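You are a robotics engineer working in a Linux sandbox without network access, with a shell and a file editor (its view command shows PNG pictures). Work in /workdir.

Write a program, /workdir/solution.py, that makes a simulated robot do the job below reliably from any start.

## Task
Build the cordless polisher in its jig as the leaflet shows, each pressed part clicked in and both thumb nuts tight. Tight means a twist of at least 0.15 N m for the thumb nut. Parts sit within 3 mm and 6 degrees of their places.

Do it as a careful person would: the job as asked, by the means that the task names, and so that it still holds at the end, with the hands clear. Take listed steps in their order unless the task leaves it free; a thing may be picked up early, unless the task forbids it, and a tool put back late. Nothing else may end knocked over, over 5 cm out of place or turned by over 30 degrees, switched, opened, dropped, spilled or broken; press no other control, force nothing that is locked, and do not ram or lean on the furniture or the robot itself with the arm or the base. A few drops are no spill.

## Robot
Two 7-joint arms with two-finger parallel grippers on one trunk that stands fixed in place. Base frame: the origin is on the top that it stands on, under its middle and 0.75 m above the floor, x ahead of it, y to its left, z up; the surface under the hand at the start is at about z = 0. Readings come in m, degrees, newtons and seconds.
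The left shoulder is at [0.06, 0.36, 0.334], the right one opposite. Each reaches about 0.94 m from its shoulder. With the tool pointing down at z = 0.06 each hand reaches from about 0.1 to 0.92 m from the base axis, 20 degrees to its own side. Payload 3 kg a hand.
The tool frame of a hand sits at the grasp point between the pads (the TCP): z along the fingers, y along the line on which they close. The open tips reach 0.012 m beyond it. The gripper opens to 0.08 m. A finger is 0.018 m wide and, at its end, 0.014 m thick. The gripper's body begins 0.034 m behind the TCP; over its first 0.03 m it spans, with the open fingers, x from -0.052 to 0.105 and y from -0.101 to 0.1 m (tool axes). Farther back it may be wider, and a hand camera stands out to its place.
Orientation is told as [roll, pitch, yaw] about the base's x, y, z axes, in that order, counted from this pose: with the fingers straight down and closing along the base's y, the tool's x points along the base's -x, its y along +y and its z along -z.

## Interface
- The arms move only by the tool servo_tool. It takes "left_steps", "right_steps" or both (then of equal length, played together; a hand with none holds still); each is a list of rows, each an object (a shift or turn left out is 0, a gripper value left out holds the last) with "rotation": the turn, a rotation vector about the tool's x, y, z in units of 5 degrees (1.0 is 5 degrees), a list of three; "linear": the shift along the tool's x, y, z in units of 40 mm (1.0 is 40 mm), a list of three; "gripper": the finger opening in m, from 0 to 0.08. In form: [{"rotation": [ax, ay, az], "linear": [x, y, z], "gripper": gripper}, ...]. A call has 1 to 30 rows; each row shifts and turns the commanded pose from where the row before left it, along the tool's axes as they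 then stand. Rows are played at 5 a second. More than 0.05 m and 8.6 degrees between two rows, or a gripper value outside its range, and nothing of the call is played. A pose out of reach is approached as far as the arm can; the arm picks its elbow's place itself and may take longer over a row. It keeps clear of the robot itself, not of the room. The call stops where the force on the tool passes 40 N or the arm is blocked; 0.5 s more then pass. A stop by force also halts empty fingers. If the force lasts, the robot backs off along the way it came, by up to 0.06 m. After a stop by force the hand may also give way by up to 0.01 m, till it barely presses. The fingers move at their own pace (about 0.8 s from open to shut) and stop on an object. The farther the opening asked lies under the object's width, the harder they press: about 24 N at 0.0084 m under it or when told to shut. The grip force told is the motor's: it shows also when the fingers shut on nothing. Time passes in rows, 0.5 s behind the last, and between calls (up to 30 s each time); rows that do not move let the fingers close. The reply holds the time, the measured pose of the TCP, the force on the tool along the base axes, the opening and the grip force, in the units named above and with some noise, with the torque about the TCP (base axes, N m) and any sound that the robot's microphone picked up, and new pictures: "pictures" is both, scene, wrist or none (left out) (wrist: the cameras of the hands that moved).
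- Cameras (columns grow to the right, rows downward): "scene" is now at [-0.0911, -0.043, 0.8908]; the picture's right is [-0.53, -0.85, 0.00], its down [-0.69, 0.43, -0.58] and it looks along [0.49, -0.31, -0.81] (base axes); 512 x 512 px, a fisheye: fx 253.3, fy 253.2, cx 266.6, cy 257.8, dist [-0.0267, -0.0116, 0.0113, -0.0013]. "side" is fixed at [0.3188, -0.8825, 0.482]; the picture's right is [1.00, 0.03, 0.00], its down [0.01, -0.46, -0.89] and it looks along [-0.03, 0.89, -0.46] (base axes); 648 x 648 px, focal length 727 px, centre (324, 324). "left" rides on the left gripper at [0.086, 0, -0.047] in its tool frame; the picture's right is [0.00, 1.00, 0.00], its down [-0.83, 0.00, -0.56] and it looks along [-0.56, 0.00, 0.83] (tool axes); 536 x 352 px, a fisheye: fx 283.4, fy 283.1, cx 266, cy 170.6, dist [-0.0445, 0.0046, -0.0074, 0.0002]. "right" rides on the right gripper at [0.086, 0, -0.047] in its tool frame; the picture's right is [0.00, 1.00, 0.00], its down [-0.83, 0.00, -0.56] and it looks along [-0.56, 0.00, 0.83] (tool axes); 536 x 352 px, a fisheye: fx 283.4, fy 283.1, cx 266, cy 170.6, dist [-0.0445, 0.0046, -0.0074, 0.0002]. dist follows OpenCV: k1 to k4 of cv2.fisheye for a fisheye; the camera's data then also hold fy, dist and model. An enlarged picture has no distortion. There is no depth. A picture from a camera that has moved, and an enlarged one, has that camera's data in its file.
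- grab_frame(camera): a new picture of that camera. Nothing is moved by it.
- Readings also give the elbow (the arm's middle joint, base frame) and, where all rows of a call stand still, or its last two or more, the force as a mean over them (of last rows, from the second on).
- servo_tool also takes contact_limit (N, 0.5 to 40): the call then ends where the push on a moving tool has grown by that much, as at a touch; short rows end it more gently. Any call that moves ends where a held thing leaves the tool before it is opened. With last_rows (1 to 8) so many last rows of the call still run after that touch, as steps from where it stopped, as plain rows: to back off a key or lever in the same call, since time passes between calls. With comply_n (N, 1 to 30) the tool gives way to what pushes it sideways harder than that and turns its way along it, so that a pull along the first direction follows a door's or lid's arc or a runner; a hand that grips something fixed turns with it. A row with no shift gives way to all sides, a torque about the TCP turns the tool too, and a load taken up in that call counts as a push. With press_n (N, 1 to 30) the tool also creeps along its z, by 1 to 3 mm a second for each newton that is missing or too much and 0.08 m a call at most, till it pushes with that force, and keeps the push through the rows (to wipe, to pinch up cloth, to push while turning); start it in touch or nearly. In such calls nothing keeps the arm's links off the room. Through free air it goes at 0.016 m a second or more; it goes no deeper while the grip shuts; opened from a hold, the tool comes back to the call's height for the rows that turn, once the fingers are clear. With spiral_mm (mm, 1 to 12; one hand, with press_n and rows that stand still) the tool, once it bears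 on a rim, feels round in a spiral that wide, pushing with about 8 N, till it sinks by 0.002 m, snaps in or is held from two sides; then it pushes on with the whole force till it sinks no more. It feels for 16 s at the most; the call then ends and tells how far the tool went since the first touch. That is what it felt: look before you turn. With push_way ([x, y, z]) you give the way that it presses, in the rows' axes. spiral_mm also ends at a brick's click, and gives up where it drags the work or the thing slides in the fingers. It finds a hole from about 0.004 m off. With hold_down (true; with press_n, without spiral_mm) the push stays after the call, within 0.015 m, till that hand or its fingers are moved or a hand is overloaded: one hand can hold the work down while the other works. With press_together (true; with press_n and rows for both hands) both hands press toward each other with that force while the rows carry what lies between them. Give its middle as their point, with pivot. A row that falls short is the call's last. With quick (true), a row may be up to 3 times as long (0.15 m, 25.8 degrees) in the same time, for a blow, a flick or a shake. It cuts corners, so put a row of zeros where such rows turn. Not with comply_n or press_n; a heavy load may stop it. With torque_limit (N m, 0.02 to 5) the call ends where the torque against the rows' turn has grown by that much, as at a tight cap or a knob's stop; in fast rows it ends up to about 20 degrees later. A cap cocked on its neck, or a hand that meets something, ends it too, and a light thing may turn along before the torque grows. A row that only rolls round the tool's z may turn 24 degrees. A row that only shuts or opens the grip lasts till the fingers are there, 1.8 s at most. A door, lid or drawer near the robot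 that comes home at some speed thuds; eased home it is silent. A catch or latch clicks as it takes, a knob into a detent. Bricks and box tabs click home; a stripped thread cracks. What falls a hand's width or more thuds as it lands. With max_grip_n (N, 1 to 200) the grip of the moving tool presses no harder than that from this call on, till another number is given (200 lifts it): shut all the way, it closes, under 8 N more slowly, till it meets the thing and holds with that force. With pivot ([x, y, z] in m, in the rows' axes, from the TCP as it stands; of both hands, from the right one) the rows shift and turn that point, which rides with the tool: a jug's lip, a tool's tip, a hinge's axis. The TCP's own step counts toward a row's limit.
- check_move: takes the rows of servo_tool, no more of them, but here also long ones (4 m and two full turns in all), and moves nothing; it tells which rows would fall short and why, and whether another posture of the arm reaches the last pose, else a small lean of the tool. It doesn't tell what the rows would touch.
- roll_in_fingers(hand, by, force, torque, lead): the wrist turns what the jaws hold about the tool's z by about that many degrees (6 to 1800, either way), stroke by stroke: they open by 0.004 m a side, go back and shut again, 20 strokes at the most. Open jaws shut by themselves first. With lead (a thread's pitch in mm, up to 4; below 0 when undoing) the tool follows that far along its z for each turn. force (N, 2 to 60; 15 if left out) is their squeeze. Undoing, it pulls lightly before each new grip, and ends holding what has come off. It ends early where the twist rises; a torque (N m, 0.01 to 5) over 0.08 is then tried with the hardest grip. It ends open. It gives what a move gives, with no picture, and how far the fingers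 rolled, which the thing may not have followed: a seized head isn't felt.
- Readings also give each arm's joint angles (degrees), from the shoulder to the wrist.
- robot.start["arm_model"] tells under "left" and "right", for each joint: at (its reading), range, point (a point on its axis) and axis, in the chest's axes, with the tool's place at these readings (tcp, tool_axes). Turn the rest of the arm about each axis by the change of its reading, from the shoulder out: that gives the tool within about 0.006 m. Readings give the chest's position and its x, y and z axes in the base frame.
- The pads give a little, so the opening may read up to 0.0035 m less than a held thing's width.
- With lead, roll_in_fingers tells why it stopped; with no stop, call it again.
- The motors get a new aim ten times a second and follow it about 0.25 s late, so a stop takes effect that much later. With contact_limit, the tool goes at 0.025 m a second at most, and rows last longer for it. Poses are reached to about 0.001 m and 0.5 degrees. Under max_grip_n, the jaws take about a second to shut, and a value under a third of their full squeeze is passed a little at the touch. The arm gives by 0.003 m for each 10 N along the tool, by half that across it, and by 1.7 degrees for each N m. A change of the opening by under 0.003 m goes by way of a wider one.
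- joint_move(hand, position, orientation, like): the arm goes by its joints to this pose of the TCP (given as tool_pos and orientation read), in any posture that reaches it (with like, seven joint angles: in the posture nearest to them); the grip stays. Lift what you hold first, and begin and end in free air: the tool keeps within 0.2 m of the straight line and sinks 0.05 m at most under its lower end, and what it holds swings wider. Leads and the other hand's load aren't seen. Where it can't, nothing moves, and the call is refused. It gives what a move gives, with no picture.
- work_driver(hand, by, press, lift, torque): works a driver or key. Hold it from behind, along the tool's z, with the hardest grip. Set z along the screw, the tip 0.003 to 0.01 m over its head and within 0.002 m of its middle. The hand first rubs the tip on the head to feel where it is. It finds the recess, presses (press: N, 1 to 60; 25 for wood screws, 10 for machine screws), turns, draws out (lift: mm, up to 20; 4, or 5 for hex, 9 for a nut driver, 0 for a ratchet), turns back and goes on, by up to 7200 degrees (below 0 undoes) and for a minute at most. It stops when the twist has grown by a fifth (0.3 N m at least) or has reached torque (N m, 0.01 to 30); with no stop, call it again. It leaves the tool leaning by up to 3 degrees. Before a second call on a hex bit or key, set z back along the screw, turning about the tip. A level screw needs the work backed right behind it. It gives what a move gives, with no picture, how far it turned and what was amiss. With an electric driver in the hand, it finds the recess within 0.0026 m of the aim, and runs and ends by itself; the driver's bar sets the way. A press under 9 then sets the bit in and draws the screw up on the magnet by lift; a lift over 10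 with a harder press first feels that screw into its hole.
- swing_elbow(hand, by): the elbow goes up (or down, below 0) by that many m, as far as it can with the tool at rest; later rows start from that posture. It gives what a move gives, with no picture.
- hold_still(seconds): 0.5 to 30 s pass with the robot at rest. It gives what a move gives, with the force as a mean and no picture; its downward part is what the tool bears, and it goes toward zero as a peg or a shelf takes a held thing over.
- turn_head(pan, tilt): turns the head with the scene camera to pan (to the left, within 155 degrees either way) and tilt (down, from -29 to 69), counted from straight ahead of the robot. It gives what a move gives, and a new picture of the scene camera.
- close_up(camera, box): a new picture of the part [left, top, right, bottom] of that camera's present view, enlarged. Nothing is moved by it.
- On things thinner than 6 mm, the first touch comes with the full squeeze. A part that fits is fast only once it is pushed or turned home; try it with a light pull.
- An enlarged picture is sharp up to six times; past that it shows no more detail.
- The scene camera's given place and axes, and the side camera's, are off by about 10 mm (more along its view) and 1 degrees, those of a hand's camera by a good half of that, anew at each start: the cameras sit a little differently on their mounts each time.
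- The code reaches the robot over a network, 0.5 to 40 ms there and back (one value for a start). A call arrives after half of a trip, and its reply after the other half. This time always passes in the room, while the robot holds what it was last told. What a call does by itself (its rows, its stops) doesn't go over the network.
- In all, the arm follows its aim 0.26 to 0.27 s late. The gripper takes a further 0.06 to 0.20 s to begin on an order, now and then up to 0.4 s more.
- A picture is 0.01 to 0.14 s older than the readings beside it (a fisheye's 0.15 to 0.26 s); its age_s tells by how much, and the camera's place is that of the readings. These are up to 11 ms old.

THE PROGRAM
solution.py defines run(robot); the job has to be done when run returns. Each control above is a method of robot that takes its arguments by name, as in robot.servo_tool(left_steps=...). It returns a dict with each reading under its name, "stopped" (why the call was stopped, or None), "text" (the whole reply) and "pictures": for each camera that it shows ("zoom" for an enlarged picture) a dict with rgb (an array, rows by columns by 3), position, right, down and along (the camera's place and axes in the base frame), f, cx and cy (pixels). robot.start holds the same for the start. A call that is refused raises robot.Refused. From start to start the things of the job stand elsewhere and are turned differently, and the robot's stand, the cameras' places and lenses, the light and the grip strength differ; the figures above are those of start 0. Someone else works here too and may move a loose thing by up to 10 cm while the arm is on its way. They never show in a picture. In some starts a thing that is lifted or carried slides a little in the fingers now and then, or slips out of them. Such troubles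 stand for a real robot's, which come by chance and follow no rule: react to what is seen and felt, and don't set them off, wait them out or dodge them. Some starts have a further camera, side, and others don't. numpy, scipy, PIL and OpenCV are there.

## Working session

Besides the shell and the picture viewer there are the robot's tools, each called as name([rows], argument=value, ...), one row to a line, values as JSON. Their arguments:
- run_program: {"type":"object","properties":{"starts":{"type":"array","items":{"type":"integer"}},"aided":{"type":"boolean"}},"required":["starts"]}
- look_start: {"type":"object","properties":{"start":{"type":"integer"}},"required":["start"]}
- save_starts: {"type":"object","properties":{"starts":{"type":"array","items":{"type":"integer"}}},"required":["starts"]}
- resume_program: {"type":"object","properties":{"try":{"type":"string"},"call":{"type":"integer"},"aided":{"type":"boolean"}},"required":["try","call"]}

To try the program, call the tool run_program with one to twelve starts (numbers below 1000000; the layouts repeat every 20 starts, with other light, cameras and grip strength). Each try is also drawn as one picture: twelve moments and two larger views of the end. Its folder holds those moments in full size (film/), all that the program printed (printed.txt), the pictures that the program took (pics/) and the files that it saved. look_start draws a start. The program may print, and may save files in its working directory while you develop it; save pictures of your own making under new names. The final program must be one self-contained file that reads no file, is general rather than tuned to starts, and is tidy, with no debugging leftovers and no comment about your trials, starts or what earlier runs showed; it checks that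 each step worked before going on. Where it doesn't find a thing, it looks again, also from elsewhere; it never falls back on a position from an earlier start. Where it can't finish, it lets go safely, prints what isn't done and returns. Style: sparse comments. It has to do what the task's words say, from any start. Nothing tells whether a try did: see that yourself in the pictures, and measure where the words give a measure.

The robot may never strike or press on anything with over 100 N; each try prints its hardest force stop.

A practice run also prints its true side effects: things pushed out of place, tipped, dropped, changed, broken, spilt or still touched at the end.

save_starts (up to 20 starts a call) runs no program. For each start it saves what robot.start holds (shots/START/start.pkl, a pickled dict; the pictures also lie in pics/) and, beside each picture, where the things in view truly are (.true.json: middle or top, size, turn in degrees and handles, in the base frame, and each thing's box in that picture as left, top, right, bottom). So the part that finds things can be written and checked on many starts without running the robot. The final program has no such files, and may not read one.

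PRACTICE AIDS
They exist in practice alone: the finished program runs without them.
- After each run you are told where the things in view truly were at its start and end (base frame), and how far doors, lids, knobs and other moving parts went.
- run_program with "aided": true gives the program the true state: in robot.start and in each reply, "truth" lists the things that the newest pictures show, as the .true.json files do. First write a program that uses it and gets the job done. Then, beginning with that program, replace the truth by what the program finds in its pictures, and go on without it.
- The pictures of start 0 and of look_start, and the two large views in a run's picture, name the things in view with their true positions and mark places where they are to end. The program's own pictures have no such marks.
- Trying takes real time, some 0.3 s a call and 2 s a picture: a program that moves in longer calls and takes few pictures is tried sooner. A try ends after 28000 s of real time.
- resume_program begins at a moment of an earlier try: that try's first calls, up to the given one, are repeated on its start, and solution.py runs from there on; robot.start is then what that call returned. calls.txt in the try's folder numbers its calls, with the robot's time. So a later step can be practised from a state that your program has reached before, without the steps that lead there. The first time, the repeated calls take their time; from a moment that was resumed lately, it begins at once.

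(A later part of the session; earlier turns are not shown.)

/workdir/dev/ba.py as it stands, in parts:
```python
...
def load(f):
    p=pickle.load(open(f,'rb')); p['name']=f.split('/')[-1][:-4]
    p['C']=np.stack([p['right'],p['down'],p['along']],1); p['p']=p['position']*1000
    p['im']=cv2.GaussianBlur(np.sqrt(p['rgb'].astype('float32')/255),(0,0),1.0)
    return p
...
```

View /tmp/a.png

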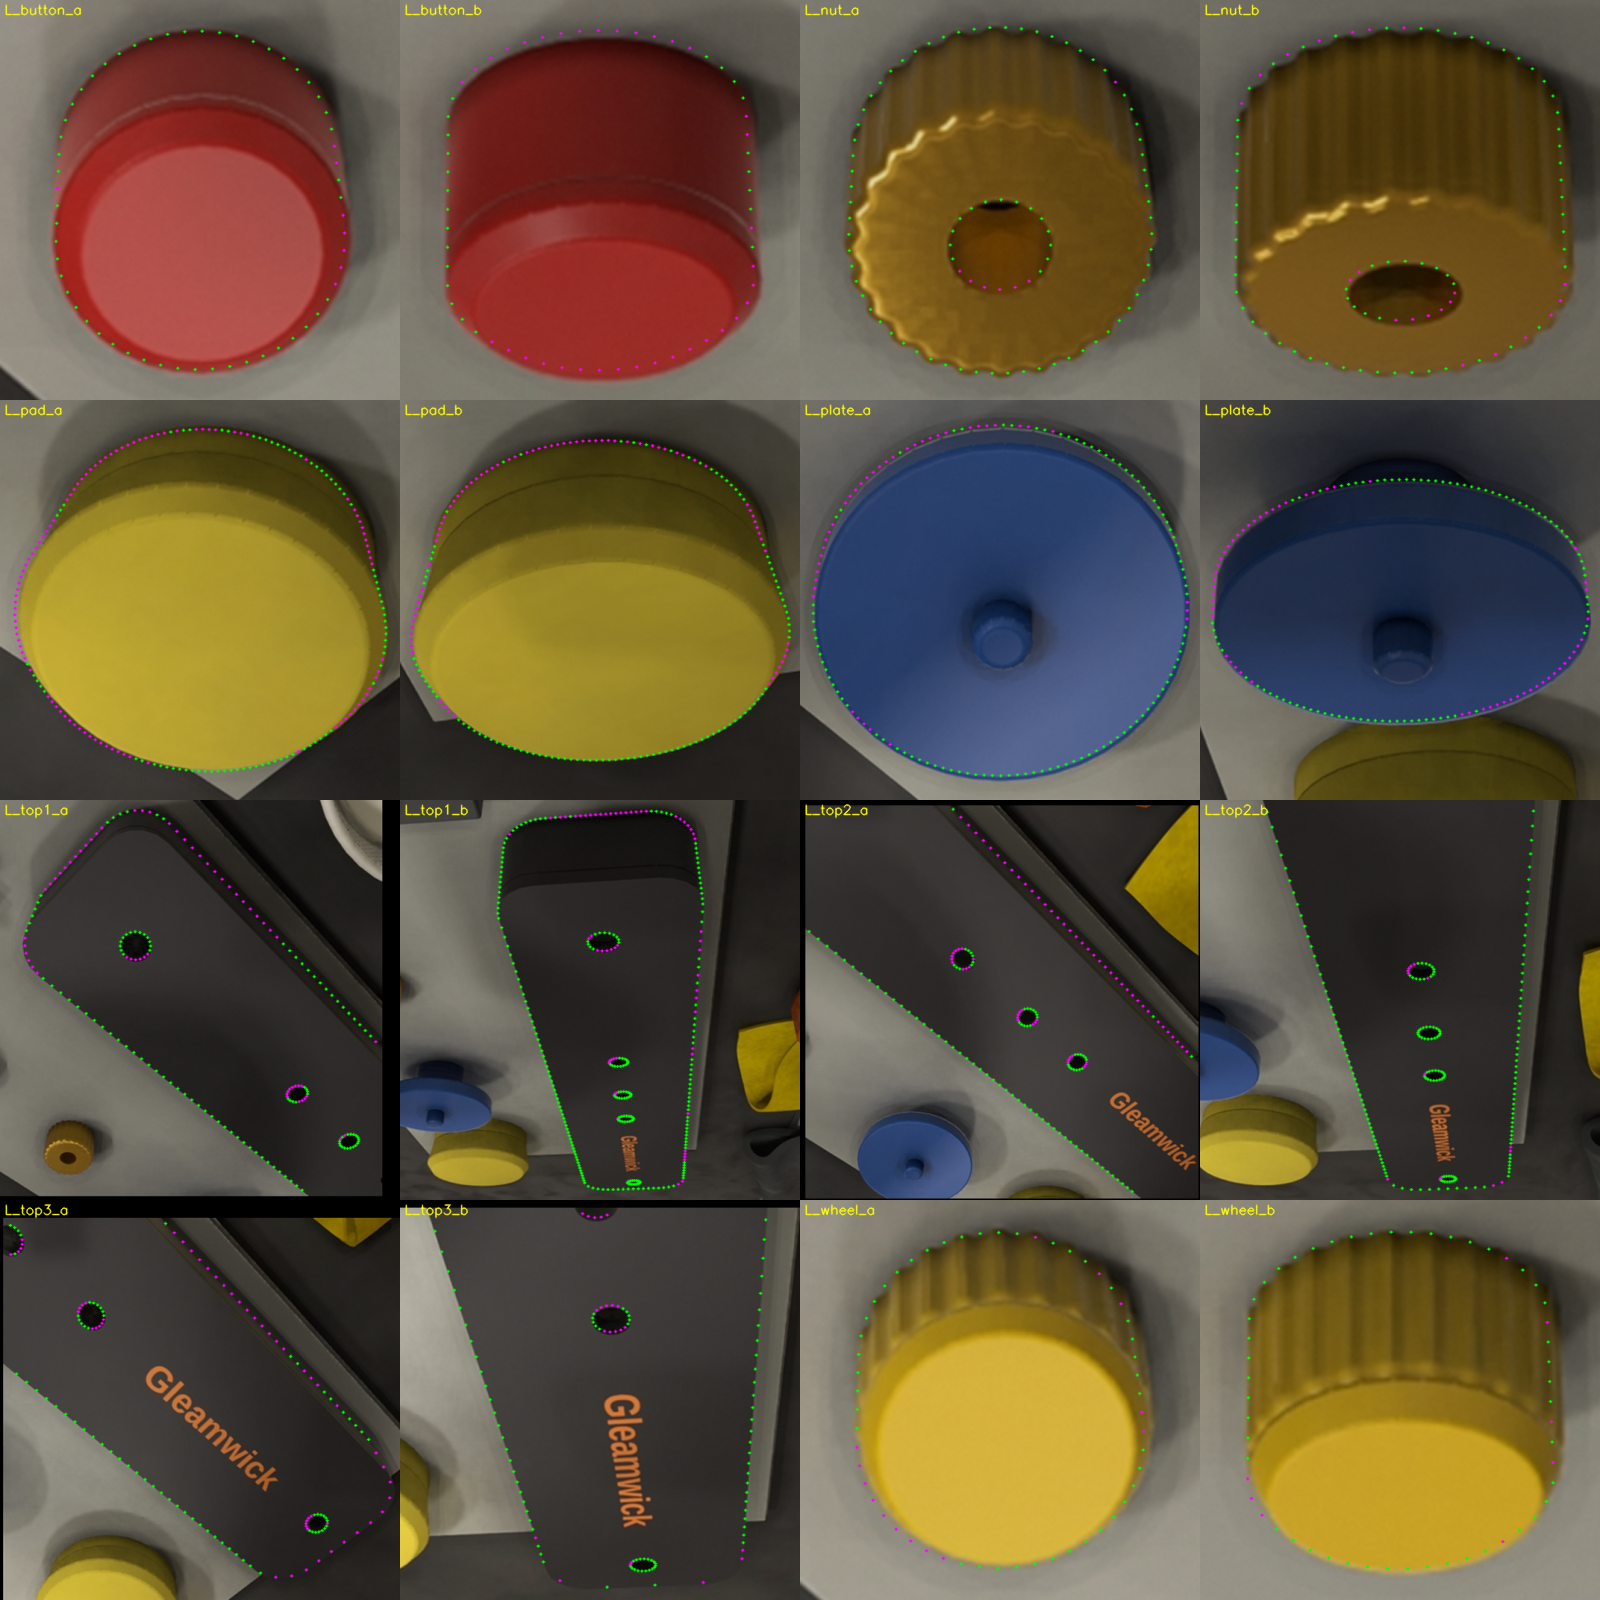

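View /tmp/b.png

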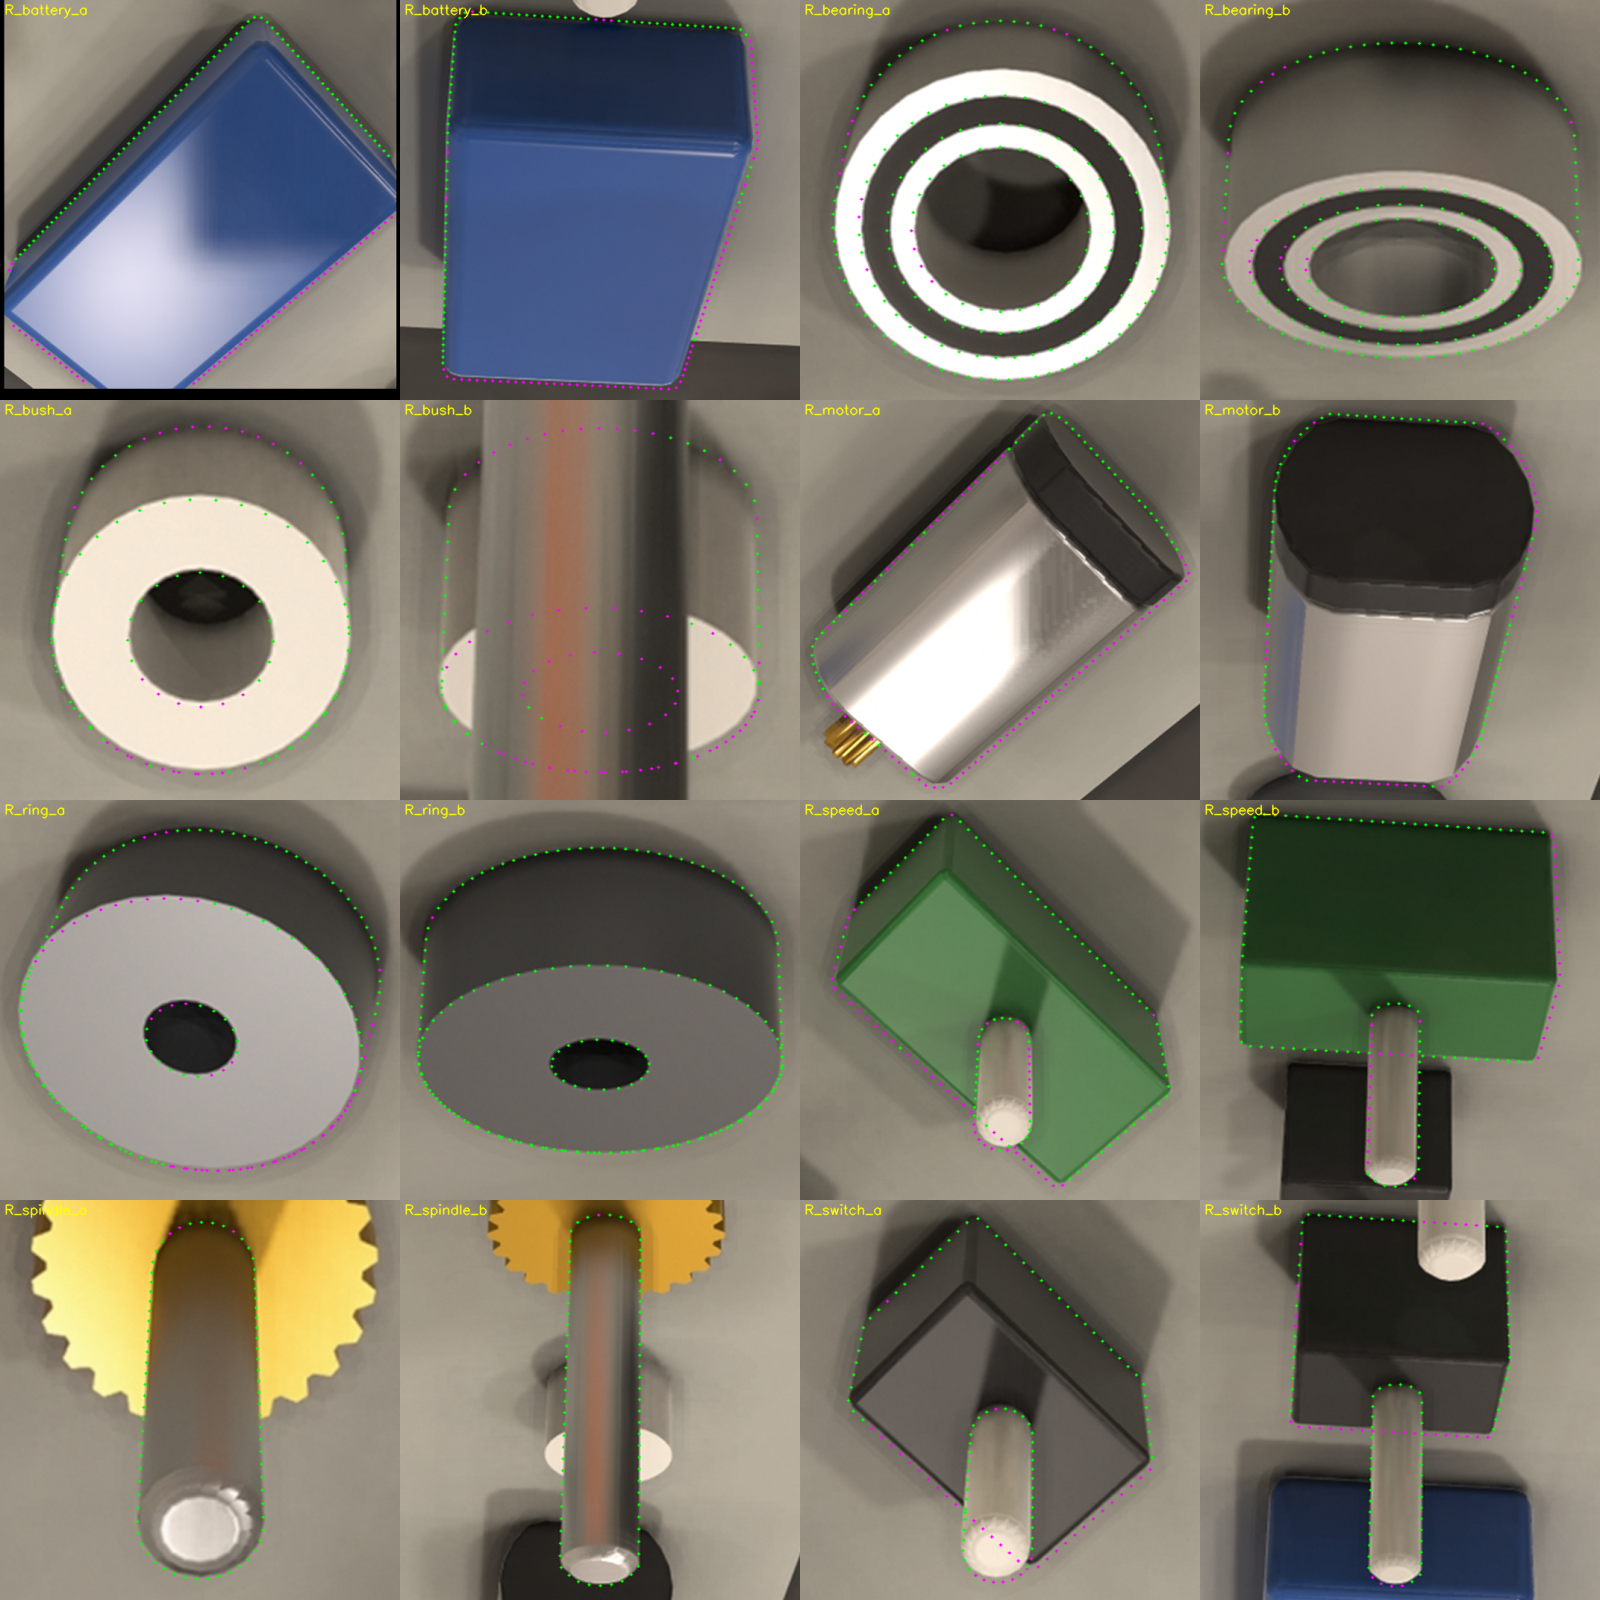

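```bash
cd /workdir; grep -h -i -E "reach|short" runs/0{06,12,13,14,15}_start0/printed.txt | cut -c1-420 | awk '!s[substr($0,index($0,"row"),40)]++' | head -8; echo; grep -h -E "roll|spiral|pop" runs/0{18,19}_start0/printed.txt | cut -c1-400 | head -20; sed -n '/def run/,$p' runs/017_start0/solution.py | grep -n -i -B2 -A12 "torque_limit" | head -60; python - <<'E'
import pickle
S=pickle.load(open('/workdir/shots/0/start.pkl','rb')); print(S['arm_model']['left']['range']); print(S['arm_model']['left']['point'][:2])
E
```

```text
0 90 0 0 right hand would fall short: row 6 (row 6: the arm would meet the robot's body; short by 0.023 m and 0.0 degrees; no clear posture reaches the last pose from here; it does with the tool turned by [11.0, 11.0, 0.0] degree
0 90 20 0 every row is in reach
0 270 0 0 right hand would fall short: row 19, 20, 21, 22, 23 (row 19: the arm would meet the other arm; short by 0.005 m and 3.0 degrees; no clear posture reaches the last pose from here; it does with the tool turned by [0.0, 30.
-0.008 270 0 0 right hand would fall short: row 20, 21, 22, 23 (row 20: the arm would meet the other arm; short by 0.011 m and 8.0 degrees; no clear posture reaches the last pose from here; it does with the tool turned by [0.0, 15.0, 0
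[0.23, -0.43, 0.021] -90 0 left hand would fall short: row 1, 2, 3, 4, 5, 6, 7, 8, 9, 10, 11 (row 1: joint 5, 6 at its end (1 is at the shoulder); short by 0.021 m and 1.0 degrees; no clear posture reaches the last pose from here)
[0.23, -0.43, 0.021] -90 -10 left hand would fall short: row 2, 3, 4, 5, 6, 7, 8, 9, 10, 11 (row 2: joint 5, 6 at its end (1 is at the shoulder); short by 0.021 m and 1.0 degrees; no clear posture reaches the last pose from here)
[0.23, -0.43, 0.021] -90 -15 left hand would fall short: row 3, 5, 6, 7, 8, 9, 10, 11 (row 3: joint 5, 6 at its end (1 is at the shoulder); short by 0.032 m and 0.0 degrees; no clear posture reaches the last pose from here)
[0.23, -0.43, 0.021] -90 -25 left hand would fall short: row 6, 7, 8, 9, 10, 11 (row 6: joint 5, 6 at its end (1 is at the shoulder); short by 0.022 m and 0.0 degrees; no clear posture reaches the last pose from here)

433 roll     [272.2   2.   57.5] [0.0, 0.0, -80.4] F [ 0.   0.2 -0.6] M [0.0, -0.02, 0.0] gap 29.8 0.1 fingers rolled: 11.0 | strokes: 2 | stopped: the twist at the wrist rose to the torque asked for
458 spiral   [ 271.8 -152.4   63.1] [0.1, -0.3, -90.1] F [-0.1 -0.5 -0.6] M [0.0, 0.0, -0.02] gap 18.8 23.8 the left tool went since the first touch: [0.0001, 0.0019, -0.004] | stopped in row 5 (left hand): it sank and bears again, or is held from two sides; the commanded pose is now the measured one
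      *** heard: snap, pop [272.2 -56.7  56.6] 483.0
      *** heard: snap, pop [271.1  80.5  75.7] 599.1
599 spiral   [271.1  80.5  75.7] [-0.2, -1.3, -90.2] F [-0.1 -1.2  0.2] M [-0.07, 0.0, 0.0] gap 48.5 23.2 the left tool went since the first touch: [-0.0014, 0.001, -0.012]
[[-164.0, 164.0], [-99.0, 99.0], [-164.0, 164.0], [6.0, 174.0], [-164.0, 164.0], [-33.0, 179.0], [-209.0, 119.0]]
[[0.06, 0.36, 0.0], [0.06, 0.36, 0.0]]
```

```bash
cd /workdir; for r in 010 012 013 014 015 016 017 018; do grep -l torque_limit runs/${r}_start0/solution.py; done; grep -h -B6 -A8 "torque_limit" runs/018_start0/solution.py | head -50; grep -h -i -E "torque|twist" runs/01[5-8]_start0/printed.txt | cut -c1-330 | head -8; sed -n 1,60p runs/019_start0/printed.txt | cut -c1-200
```

```text
runs/012_start0/solution.py
runs/013_start0/solution.py
runs/015_start0/solution.py
430 roll     [272.2   0.7  57.4] [0.0, -0.1, -80.7] F [ 0.7 -0.3  0.6] M [-0.02, 0.03, 0.01] gap 29.8 0.0 fingers rolled: 11.0 | strokes: 2 | stopped: the twist at the wrist rose to the torque asked for
432 roll     [272.4   1.7  57.6] [0.0, -0.1, -81.0] F [ 0.   0.2 -0.6] M [0.0, -0.02, 0.0] gap 29.8 0.1 fingers rolled: 11.0 | strokes: 2 | stopped: the twist at the wrist rose to the torque asked for
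park [  4.2 -39.2 -54.3 110.7 -30.9  94.1 -45.4] 417.3
421 hard     [272.    2.1  57.5] [0.0, 0.1, -59.9] F [-0.8  0.1  0.2] M [-0.01, -0.01, 0.01] gap 18.3 24.3 
433 roll     [272.2   2.   57.5] [0.0, 0.0, -80.4] F [ 0.   0.2 -0.6] M [0.0, -0.02, 0.0] gap 29.8 0.1 fingers rolled: 11.0 | strokes: 2 | stopped: the twist at the wrist rose to the torque asked for
         [([0.272, 0.001, 0.049], 32.0, [0.043, 0.055])]
   jump 1.9s [0.2 0.1 0.1] [0.1, 0.0, -90.1] [ 16.1  -0.7  43.5 153.3   0.9  27.2 -31.2] None
   jump 2.0s [ 0.  -0.3  0.1] [-0.3, -0.1, -90.0] [ 61.5   9.9   2.4 127.   -0.2  43.2 -26. ] None
== nut2
   fine [[0.6, 0.8], [-0.1, 0.0]]
445 grip     [ 227.8 -264.6   20.5] [0.2, 0.0, -135.2] F [-0.4 -0.6  0.1] M [-0.02, -0.01, 0.0] gap 18.8 24.3 
[ 62.8  32.1  13.2 105.5 -10.2  43.4 -53.7]
   fine [[0.0, 0.5], [0.2, 0.1]]
452 down     [ 271.9 -154.3   67.3] [0.2, 0.0, -90.1] F [-0.1 -0.5  0. ] M [0.0, -0.02, 0.01] gap 18.8 24.5 stopped in row 4 (left hand): touch
458 spiral   [ 271.8 -152.4   63.1] [0.1, -0.3, -90.1] F [-0.1 -0.5 -0.6] M [0.0, 0.0, -0.02] gap 18.8 23.8 the left tool went since the first touch: [0.0001, 0.0019, -0.004] | stopped in row 5 (left 
460 press4   [ 271.8 -152.4   63.1] [0.1, -0.3, -90.1] F [-1.3  0.2  2.2] M [0.02, 0.06, -0.03] gap 18.8 24.5 
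== button
   fine [[-0.5, -0.4], [0.8, -0.2], [0.1, 0.5], [0.1, 0.5]]
472 grip     [ 209.2 -119.6   18.9] [-0.1, 0.1, 0.1] F [ 0.2  0.2 -0.7] M [0.0, -0.02, -0.01] gap 16.3 24.1 
   fine [[0.7, 0.1], [0.8, -0.1], [-0.2, 0.4], [-0.7, -0.4]]
      *** heard: snap, pop [272.2 -56.7  56.6] 483.0
483 down     [272.2 -56.7  56.6] [-0.2, 0.0, -89.9] F [ 0.  -0.3 -0.1] M [0.03, 0.02, 0.04] gap 16.3 24.4 stopped in row 10 (left hand): touch
485 press8   [272.8 -57.5  56.1] [-0.1, -0.2, -89.9] F [-0.4 -0.2  6.6] M [0.0, -0.01, 0.01] gap 16.3 24.4 
486 press14  [273.  -57.8  55.9] [-0.1, -0.2, -89.9] F [-1.3  0.9 14.7] M [0.04, -0.01, -0.01] gap 16.3 23.9 
488 press20  [272.9 -57.9  55.4] [0.0, -0.3, -89.9] F [-0.4  1.5 19.6] M [0.05, -0.03, 0.01] gap 16.3 23.7 
== wheel
   fine [[1.0, -2.9], [-0.1, 0.2]]
499 grip     [208.6  59.7  18.5] [0.2, 0.0, 0.1] F [ 0.7 -0.8 -0.2] M [0.0, 0.0, 0.0] gap 15.6 23.9 
   fine [[0.9, -2.2], [0.2, -0.5], [0.2, -0.5], [0.9, 0.2]]
      *** heard: snap [272.1 -29.9  56.3] 511.0
511 down     [272.1 -29.9  56.3] [-0.1, 0.2, -90.0] F [ 1.   1.3 -1.1] M [0.01, 0.01, -0.02] gap 15.6 24.3 
513 press8   [272.1 -30.   56.1] [0.0, 0.0, -90.0] F [-0.8 -0.3  9.2] M [0.01, 0.04, 0.01] gap 15.6 24.1 
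514 press14  [272.1 -30.   55.9] [0.1, -0.1, -90.0] F [ 2.3 -0.1 10.7] M [-0.02, -0.04, 0.01] gap 15.6 23.9 
516 press20  [272.2 -30.2  55.2] [0.1, -0.1, -90.0] F [ 0.2  1.2 19.3] M [0.02, 0.0, 0.01] gap 15.7 24.5 
park [  4.2 -39.  -54.3 110.6 -30.7  94.1 -45.3] 525.6
   jump 111.9s [ 0.5 -0.4 -0.1] [-0.1, 0.2, 90.0] [ 50.5   1.6  13.4 121.5  -0.6  57.1 -25.7] None
== ring
   fine [[0.1, -0.2]]
539 grip     [227.4 355.   20.5] [0.0, 0.2, -180.0] F [-0.4  0.8 -0.9] M [0.0, 0.02, 0.0] gap 31.6 24.4 
   fine [[0.6, -0.4], [-0.6, 0.3], [-0.5, 0.3], [0.6, -0.3]]
552 down     [271.3  80.2  57.2] [0.0, 0.0, -180.0] F [-0.2  1.  -0.9] M [0.0, -0.02, -0.01] gap 31.6 24.1 stopped in row 21 (right hand): touch
554 press8   [271.2  80.2  57.2] [-0.1, 0.0, -180.0] F [ 1.1 -0.2  7. ] M [-0.05, -0.04, 0.0] gap 31.6 23.4 
555 press14  [271.1  80.3  57. ] [-0.2, 0.1, -180.0] F [ 1.  -1.5 13.9] M [-0.03, 0.02, 0.04] gap 31.6 24.1 
557 press20  [270.8  80.7  55.2] [0.0, 0.0, 180.0] F [-1.3 -1.8 19.3] M [-0.16, 0.03, -0.06] gap 31.5 24.2 
park [  4.2 -39.3 -54.2 110.8 -31.1  94.2 -45.5] 567.8
   jump 44.8s [ 0.2 -0.8 -0.3] [0.2, 0.0, -90.0] [ 61.9   1.6   2.  121.5  -0.3  56.8 -25.9] None
== plate
   fine [[0.7, -0.1], [0.4, 0.3], [0.4, 0.4], [-0.4, -0.4]]
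581 grip     [ 230.4 -344.4   26. ] [-0.1, 0.1, -150.0] F [-0.2  0.5 -1. ] M [0.0, 0.0, 0.0] gap 48.4 23.7 
   fine [[0.0, 0.3]]
      *** heard: snap [272.6  79.4  87.6] 590.0
590 down     [272.6  79.4  87.6] [-0.1, -0.2, -90.2] F [ 0.4 -0.4  1. ] M [0.02, -0.02, -0.01] gap 48.4 23.6 stopped in row 8 (left hand): touch
      *** heard: snap, pop [271.1  80.5  75.7] 599.1
599 spiral   [271.1  80.5  75.7] [-0.2, -1.3, -90.2] F [-0.1 -1.2  0.2] M [-0.07, 0.0, 0.0] gap 48.5 23.2 the left tool went since the first touch: [-0.0014, 0.001, -0.012]
601 press8   [271.4  80.2  75.2] [-0.3, -1.2, -90.2] F [-0.7  2.2 14.4] M [-0.01, 0.08, -0.02] gap 48.5 24.0 
603 press14  [271.9  79.9  75.1] [-0.5, -1.1, -90.2] F [ 0.9  1.9 12.1] M [0.08, -0.08, 0.0] gap 48.5 23.4 
604 press20  [272.4  79.5  74.6] [-0.4, -1.3, -90.2] F [-1.4  1.3 22.9] M [-0.08, -0.02, 0.0] gap 48.5 23.2 
== pad
   fine [[-0.1, -0.9], [1.1, -0.5], [-0.1, -0.2]]
618 grip     [ 230.5 -429.9   20.4] [-0.3, -16.1, -149.5] F [-0.9  2.6  2.4] M [-0.04, -0.1, 0.04] gap 54.0 23.7 
   fine [[1.3, -1.0], [0.2, -0.5], [0.0, -0.1]]
      *** heard: snap [272.   79.8  91.8] 631.3
```

```bash
cd /workdir; grep -h -B12 -A8 "torque_limit" runs/015_start0/solution.py | tail -32; grep -h -i -E "turn|stroke" runs/015_start0/printed.txt | cut -c1-330 | head -14
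```

```text
        e = L.R.T @ (np.r_[b, z] - L.pos)
        L.servo([{'linear': (e / 40).tolist()}, {}, {'gripper': g}])
    def tighten(b):
        regrip(b, -60, 57.5, 0); L.log('hard')
        L.take(robot.roll_in_fingers(hand='left', by=120, force=24, torque=0.22, lead=1.0)); L.log('roll'); truth()
        L.sync(); L.up(130); L.jump([*b, 140], -90)
    try:
        tighten([272, 1.2])
        b = [272, -154]
        L.pick('nut2', [227, -265], 3, -90, 20)
        L.over(b, 71, -20); L.servo(L.roll(-65)); L.sync(); L.fine([*b, 71])
        put(L, 68, 64, (4,)); truth(); print(L.q)
        spin(-225, 45, 1.2, torque_limit=0.1); L.log('first'); print(L.q)
        for k in range(12):
            regrip(b, 45, 60, 0.0145)
            r = spin(-225, 45, 0.75, torque_limit=0.1); L.log('turn')
            if r['stopped']: break
        tighten(b)
        L.pick('button', [209, -120], 3, -90, 17); L.over([272, -57], 71, -90); put(L, 68, 60); L.grip(30); L.up(130)
        L.pick('wheel', [209, 60], 3, -90, 16); L.over([272, -30], 71, -90); put(L, 68, 60); L.grip(30); L.up(130); L.snap([188, 60, 348, 220])
        L.up(300); L.jump([300, 640, 500], 40)
        R.jump([300, 0, 300], 90)
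        R.pick('ring', [227, 355], 3, 180, 32); R.over([272, 80], 86, 180); put(R, 83, 58); R.grip(46); R.up(130); R.snap([188, 60, 348, 220])
        R.up(300); R.jump([300, -640, 500], -40); L.jump([300, 0, 300], -90)
430 roll     [272.2   0.7  57.4] [0.0, -0.1, -80.7] F [ 0.7 -0.3  0.6] M [-0.02, 0.03, 0.01] gap 29.8 0.0 fingers rolled: 11.0 | strokes: 2 | stopped: the twist at the wrist rose to the torque asked for
469 turn     [ 271.2 -154.2   58.8] [0.1, 0.3, 135.5] F [-0.6  0.3 -0.3] M [0.03, -0.02, -0.03] gap 13.7 0.1 
478 turn     [ 272.1 -153.5   58.6] [-0.1, 0.0, 134.9] F [0.2 0.6 0.1] M [0.01, 0.0, 0.01] gap 13.9 0.0 
486 turn     [ 270.9 -153.4   59.4] [-0.2, 0.0, 135.3] F [ 0.5  1.  -0.6] M [0.0, -0.01, -0.03] gap 14.0 0.1 
494 turn     [ 273.1 -153.7   58.8] [0.1, 0.1, 134.5] F [0.9 0.1 0.4] M [0.03, -0.03, -0.01] gap 13.8 0.0 
502 turn     [ 272.6 -153.9   58.7] [0.0, 0.2, 135.3] F [0.2 0.1 0.3] M [0.03, 0.02, 0.02] gap 14.1 0.1 
511 turn     [ 272.6 -154.5   59.4] [0.1, 0.1, 134.6] F [0.5 0.5 0.2] M [0.0, -0.02, 0.01] gap 14.1 0.1 
519 turn     [ 272.6 -153.7   58. ] [-0.1, 0.3, 135.3] F [-0.3 -0.4  0.4] M [0.0, -0.02, 0.01] gap 14.0 0.1 
527 turn     [ 271.4 -153.3   58.9] [-0.1, 0.3, 134.6] F [ 0.5  0.  -0.4] M [-0.03, 0.01, 0.01] gap 14.0 0.1 
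535 turn     [ 270.8 -153.8   59. ] [-0.1, 0.1, 135.1] F [0.1 0.2 0.2] M [0.0, 0.0, 0.03] gap 13.9 0.0 
544 turn     [ 271.3 -153.7   58.8] [-0.2, 0.0, 135.2] F [-1.3 -0.1  0.4] M [-0.01, 0.0, 0.01] gap 14.0 0.0 
552 turn     [ 271.1 -154.2   58.7] [-0.1, 0.1, 135.0] F [ 0.1  0.5 -0.1] M [-0.05, -0.02, 0.04] gap 14.1 0.0 
560 turn     [ 270.9 -154.2   59.5] [-0.3, 0.0, 134.9] F [-0.4  0.2 -0.2] M [-0.01, 0.02, 0.01] gap 14.0 0.2 
572 roll     [ 271.5 -153.9   58.2] [0.0, 0.1, -179.8] F [ 0.4 -0.6  0.4] M [0.01, 0.01, 0.02] gap 11.9 0.0 fingers rolled: 120.0 | strokes: 2
```

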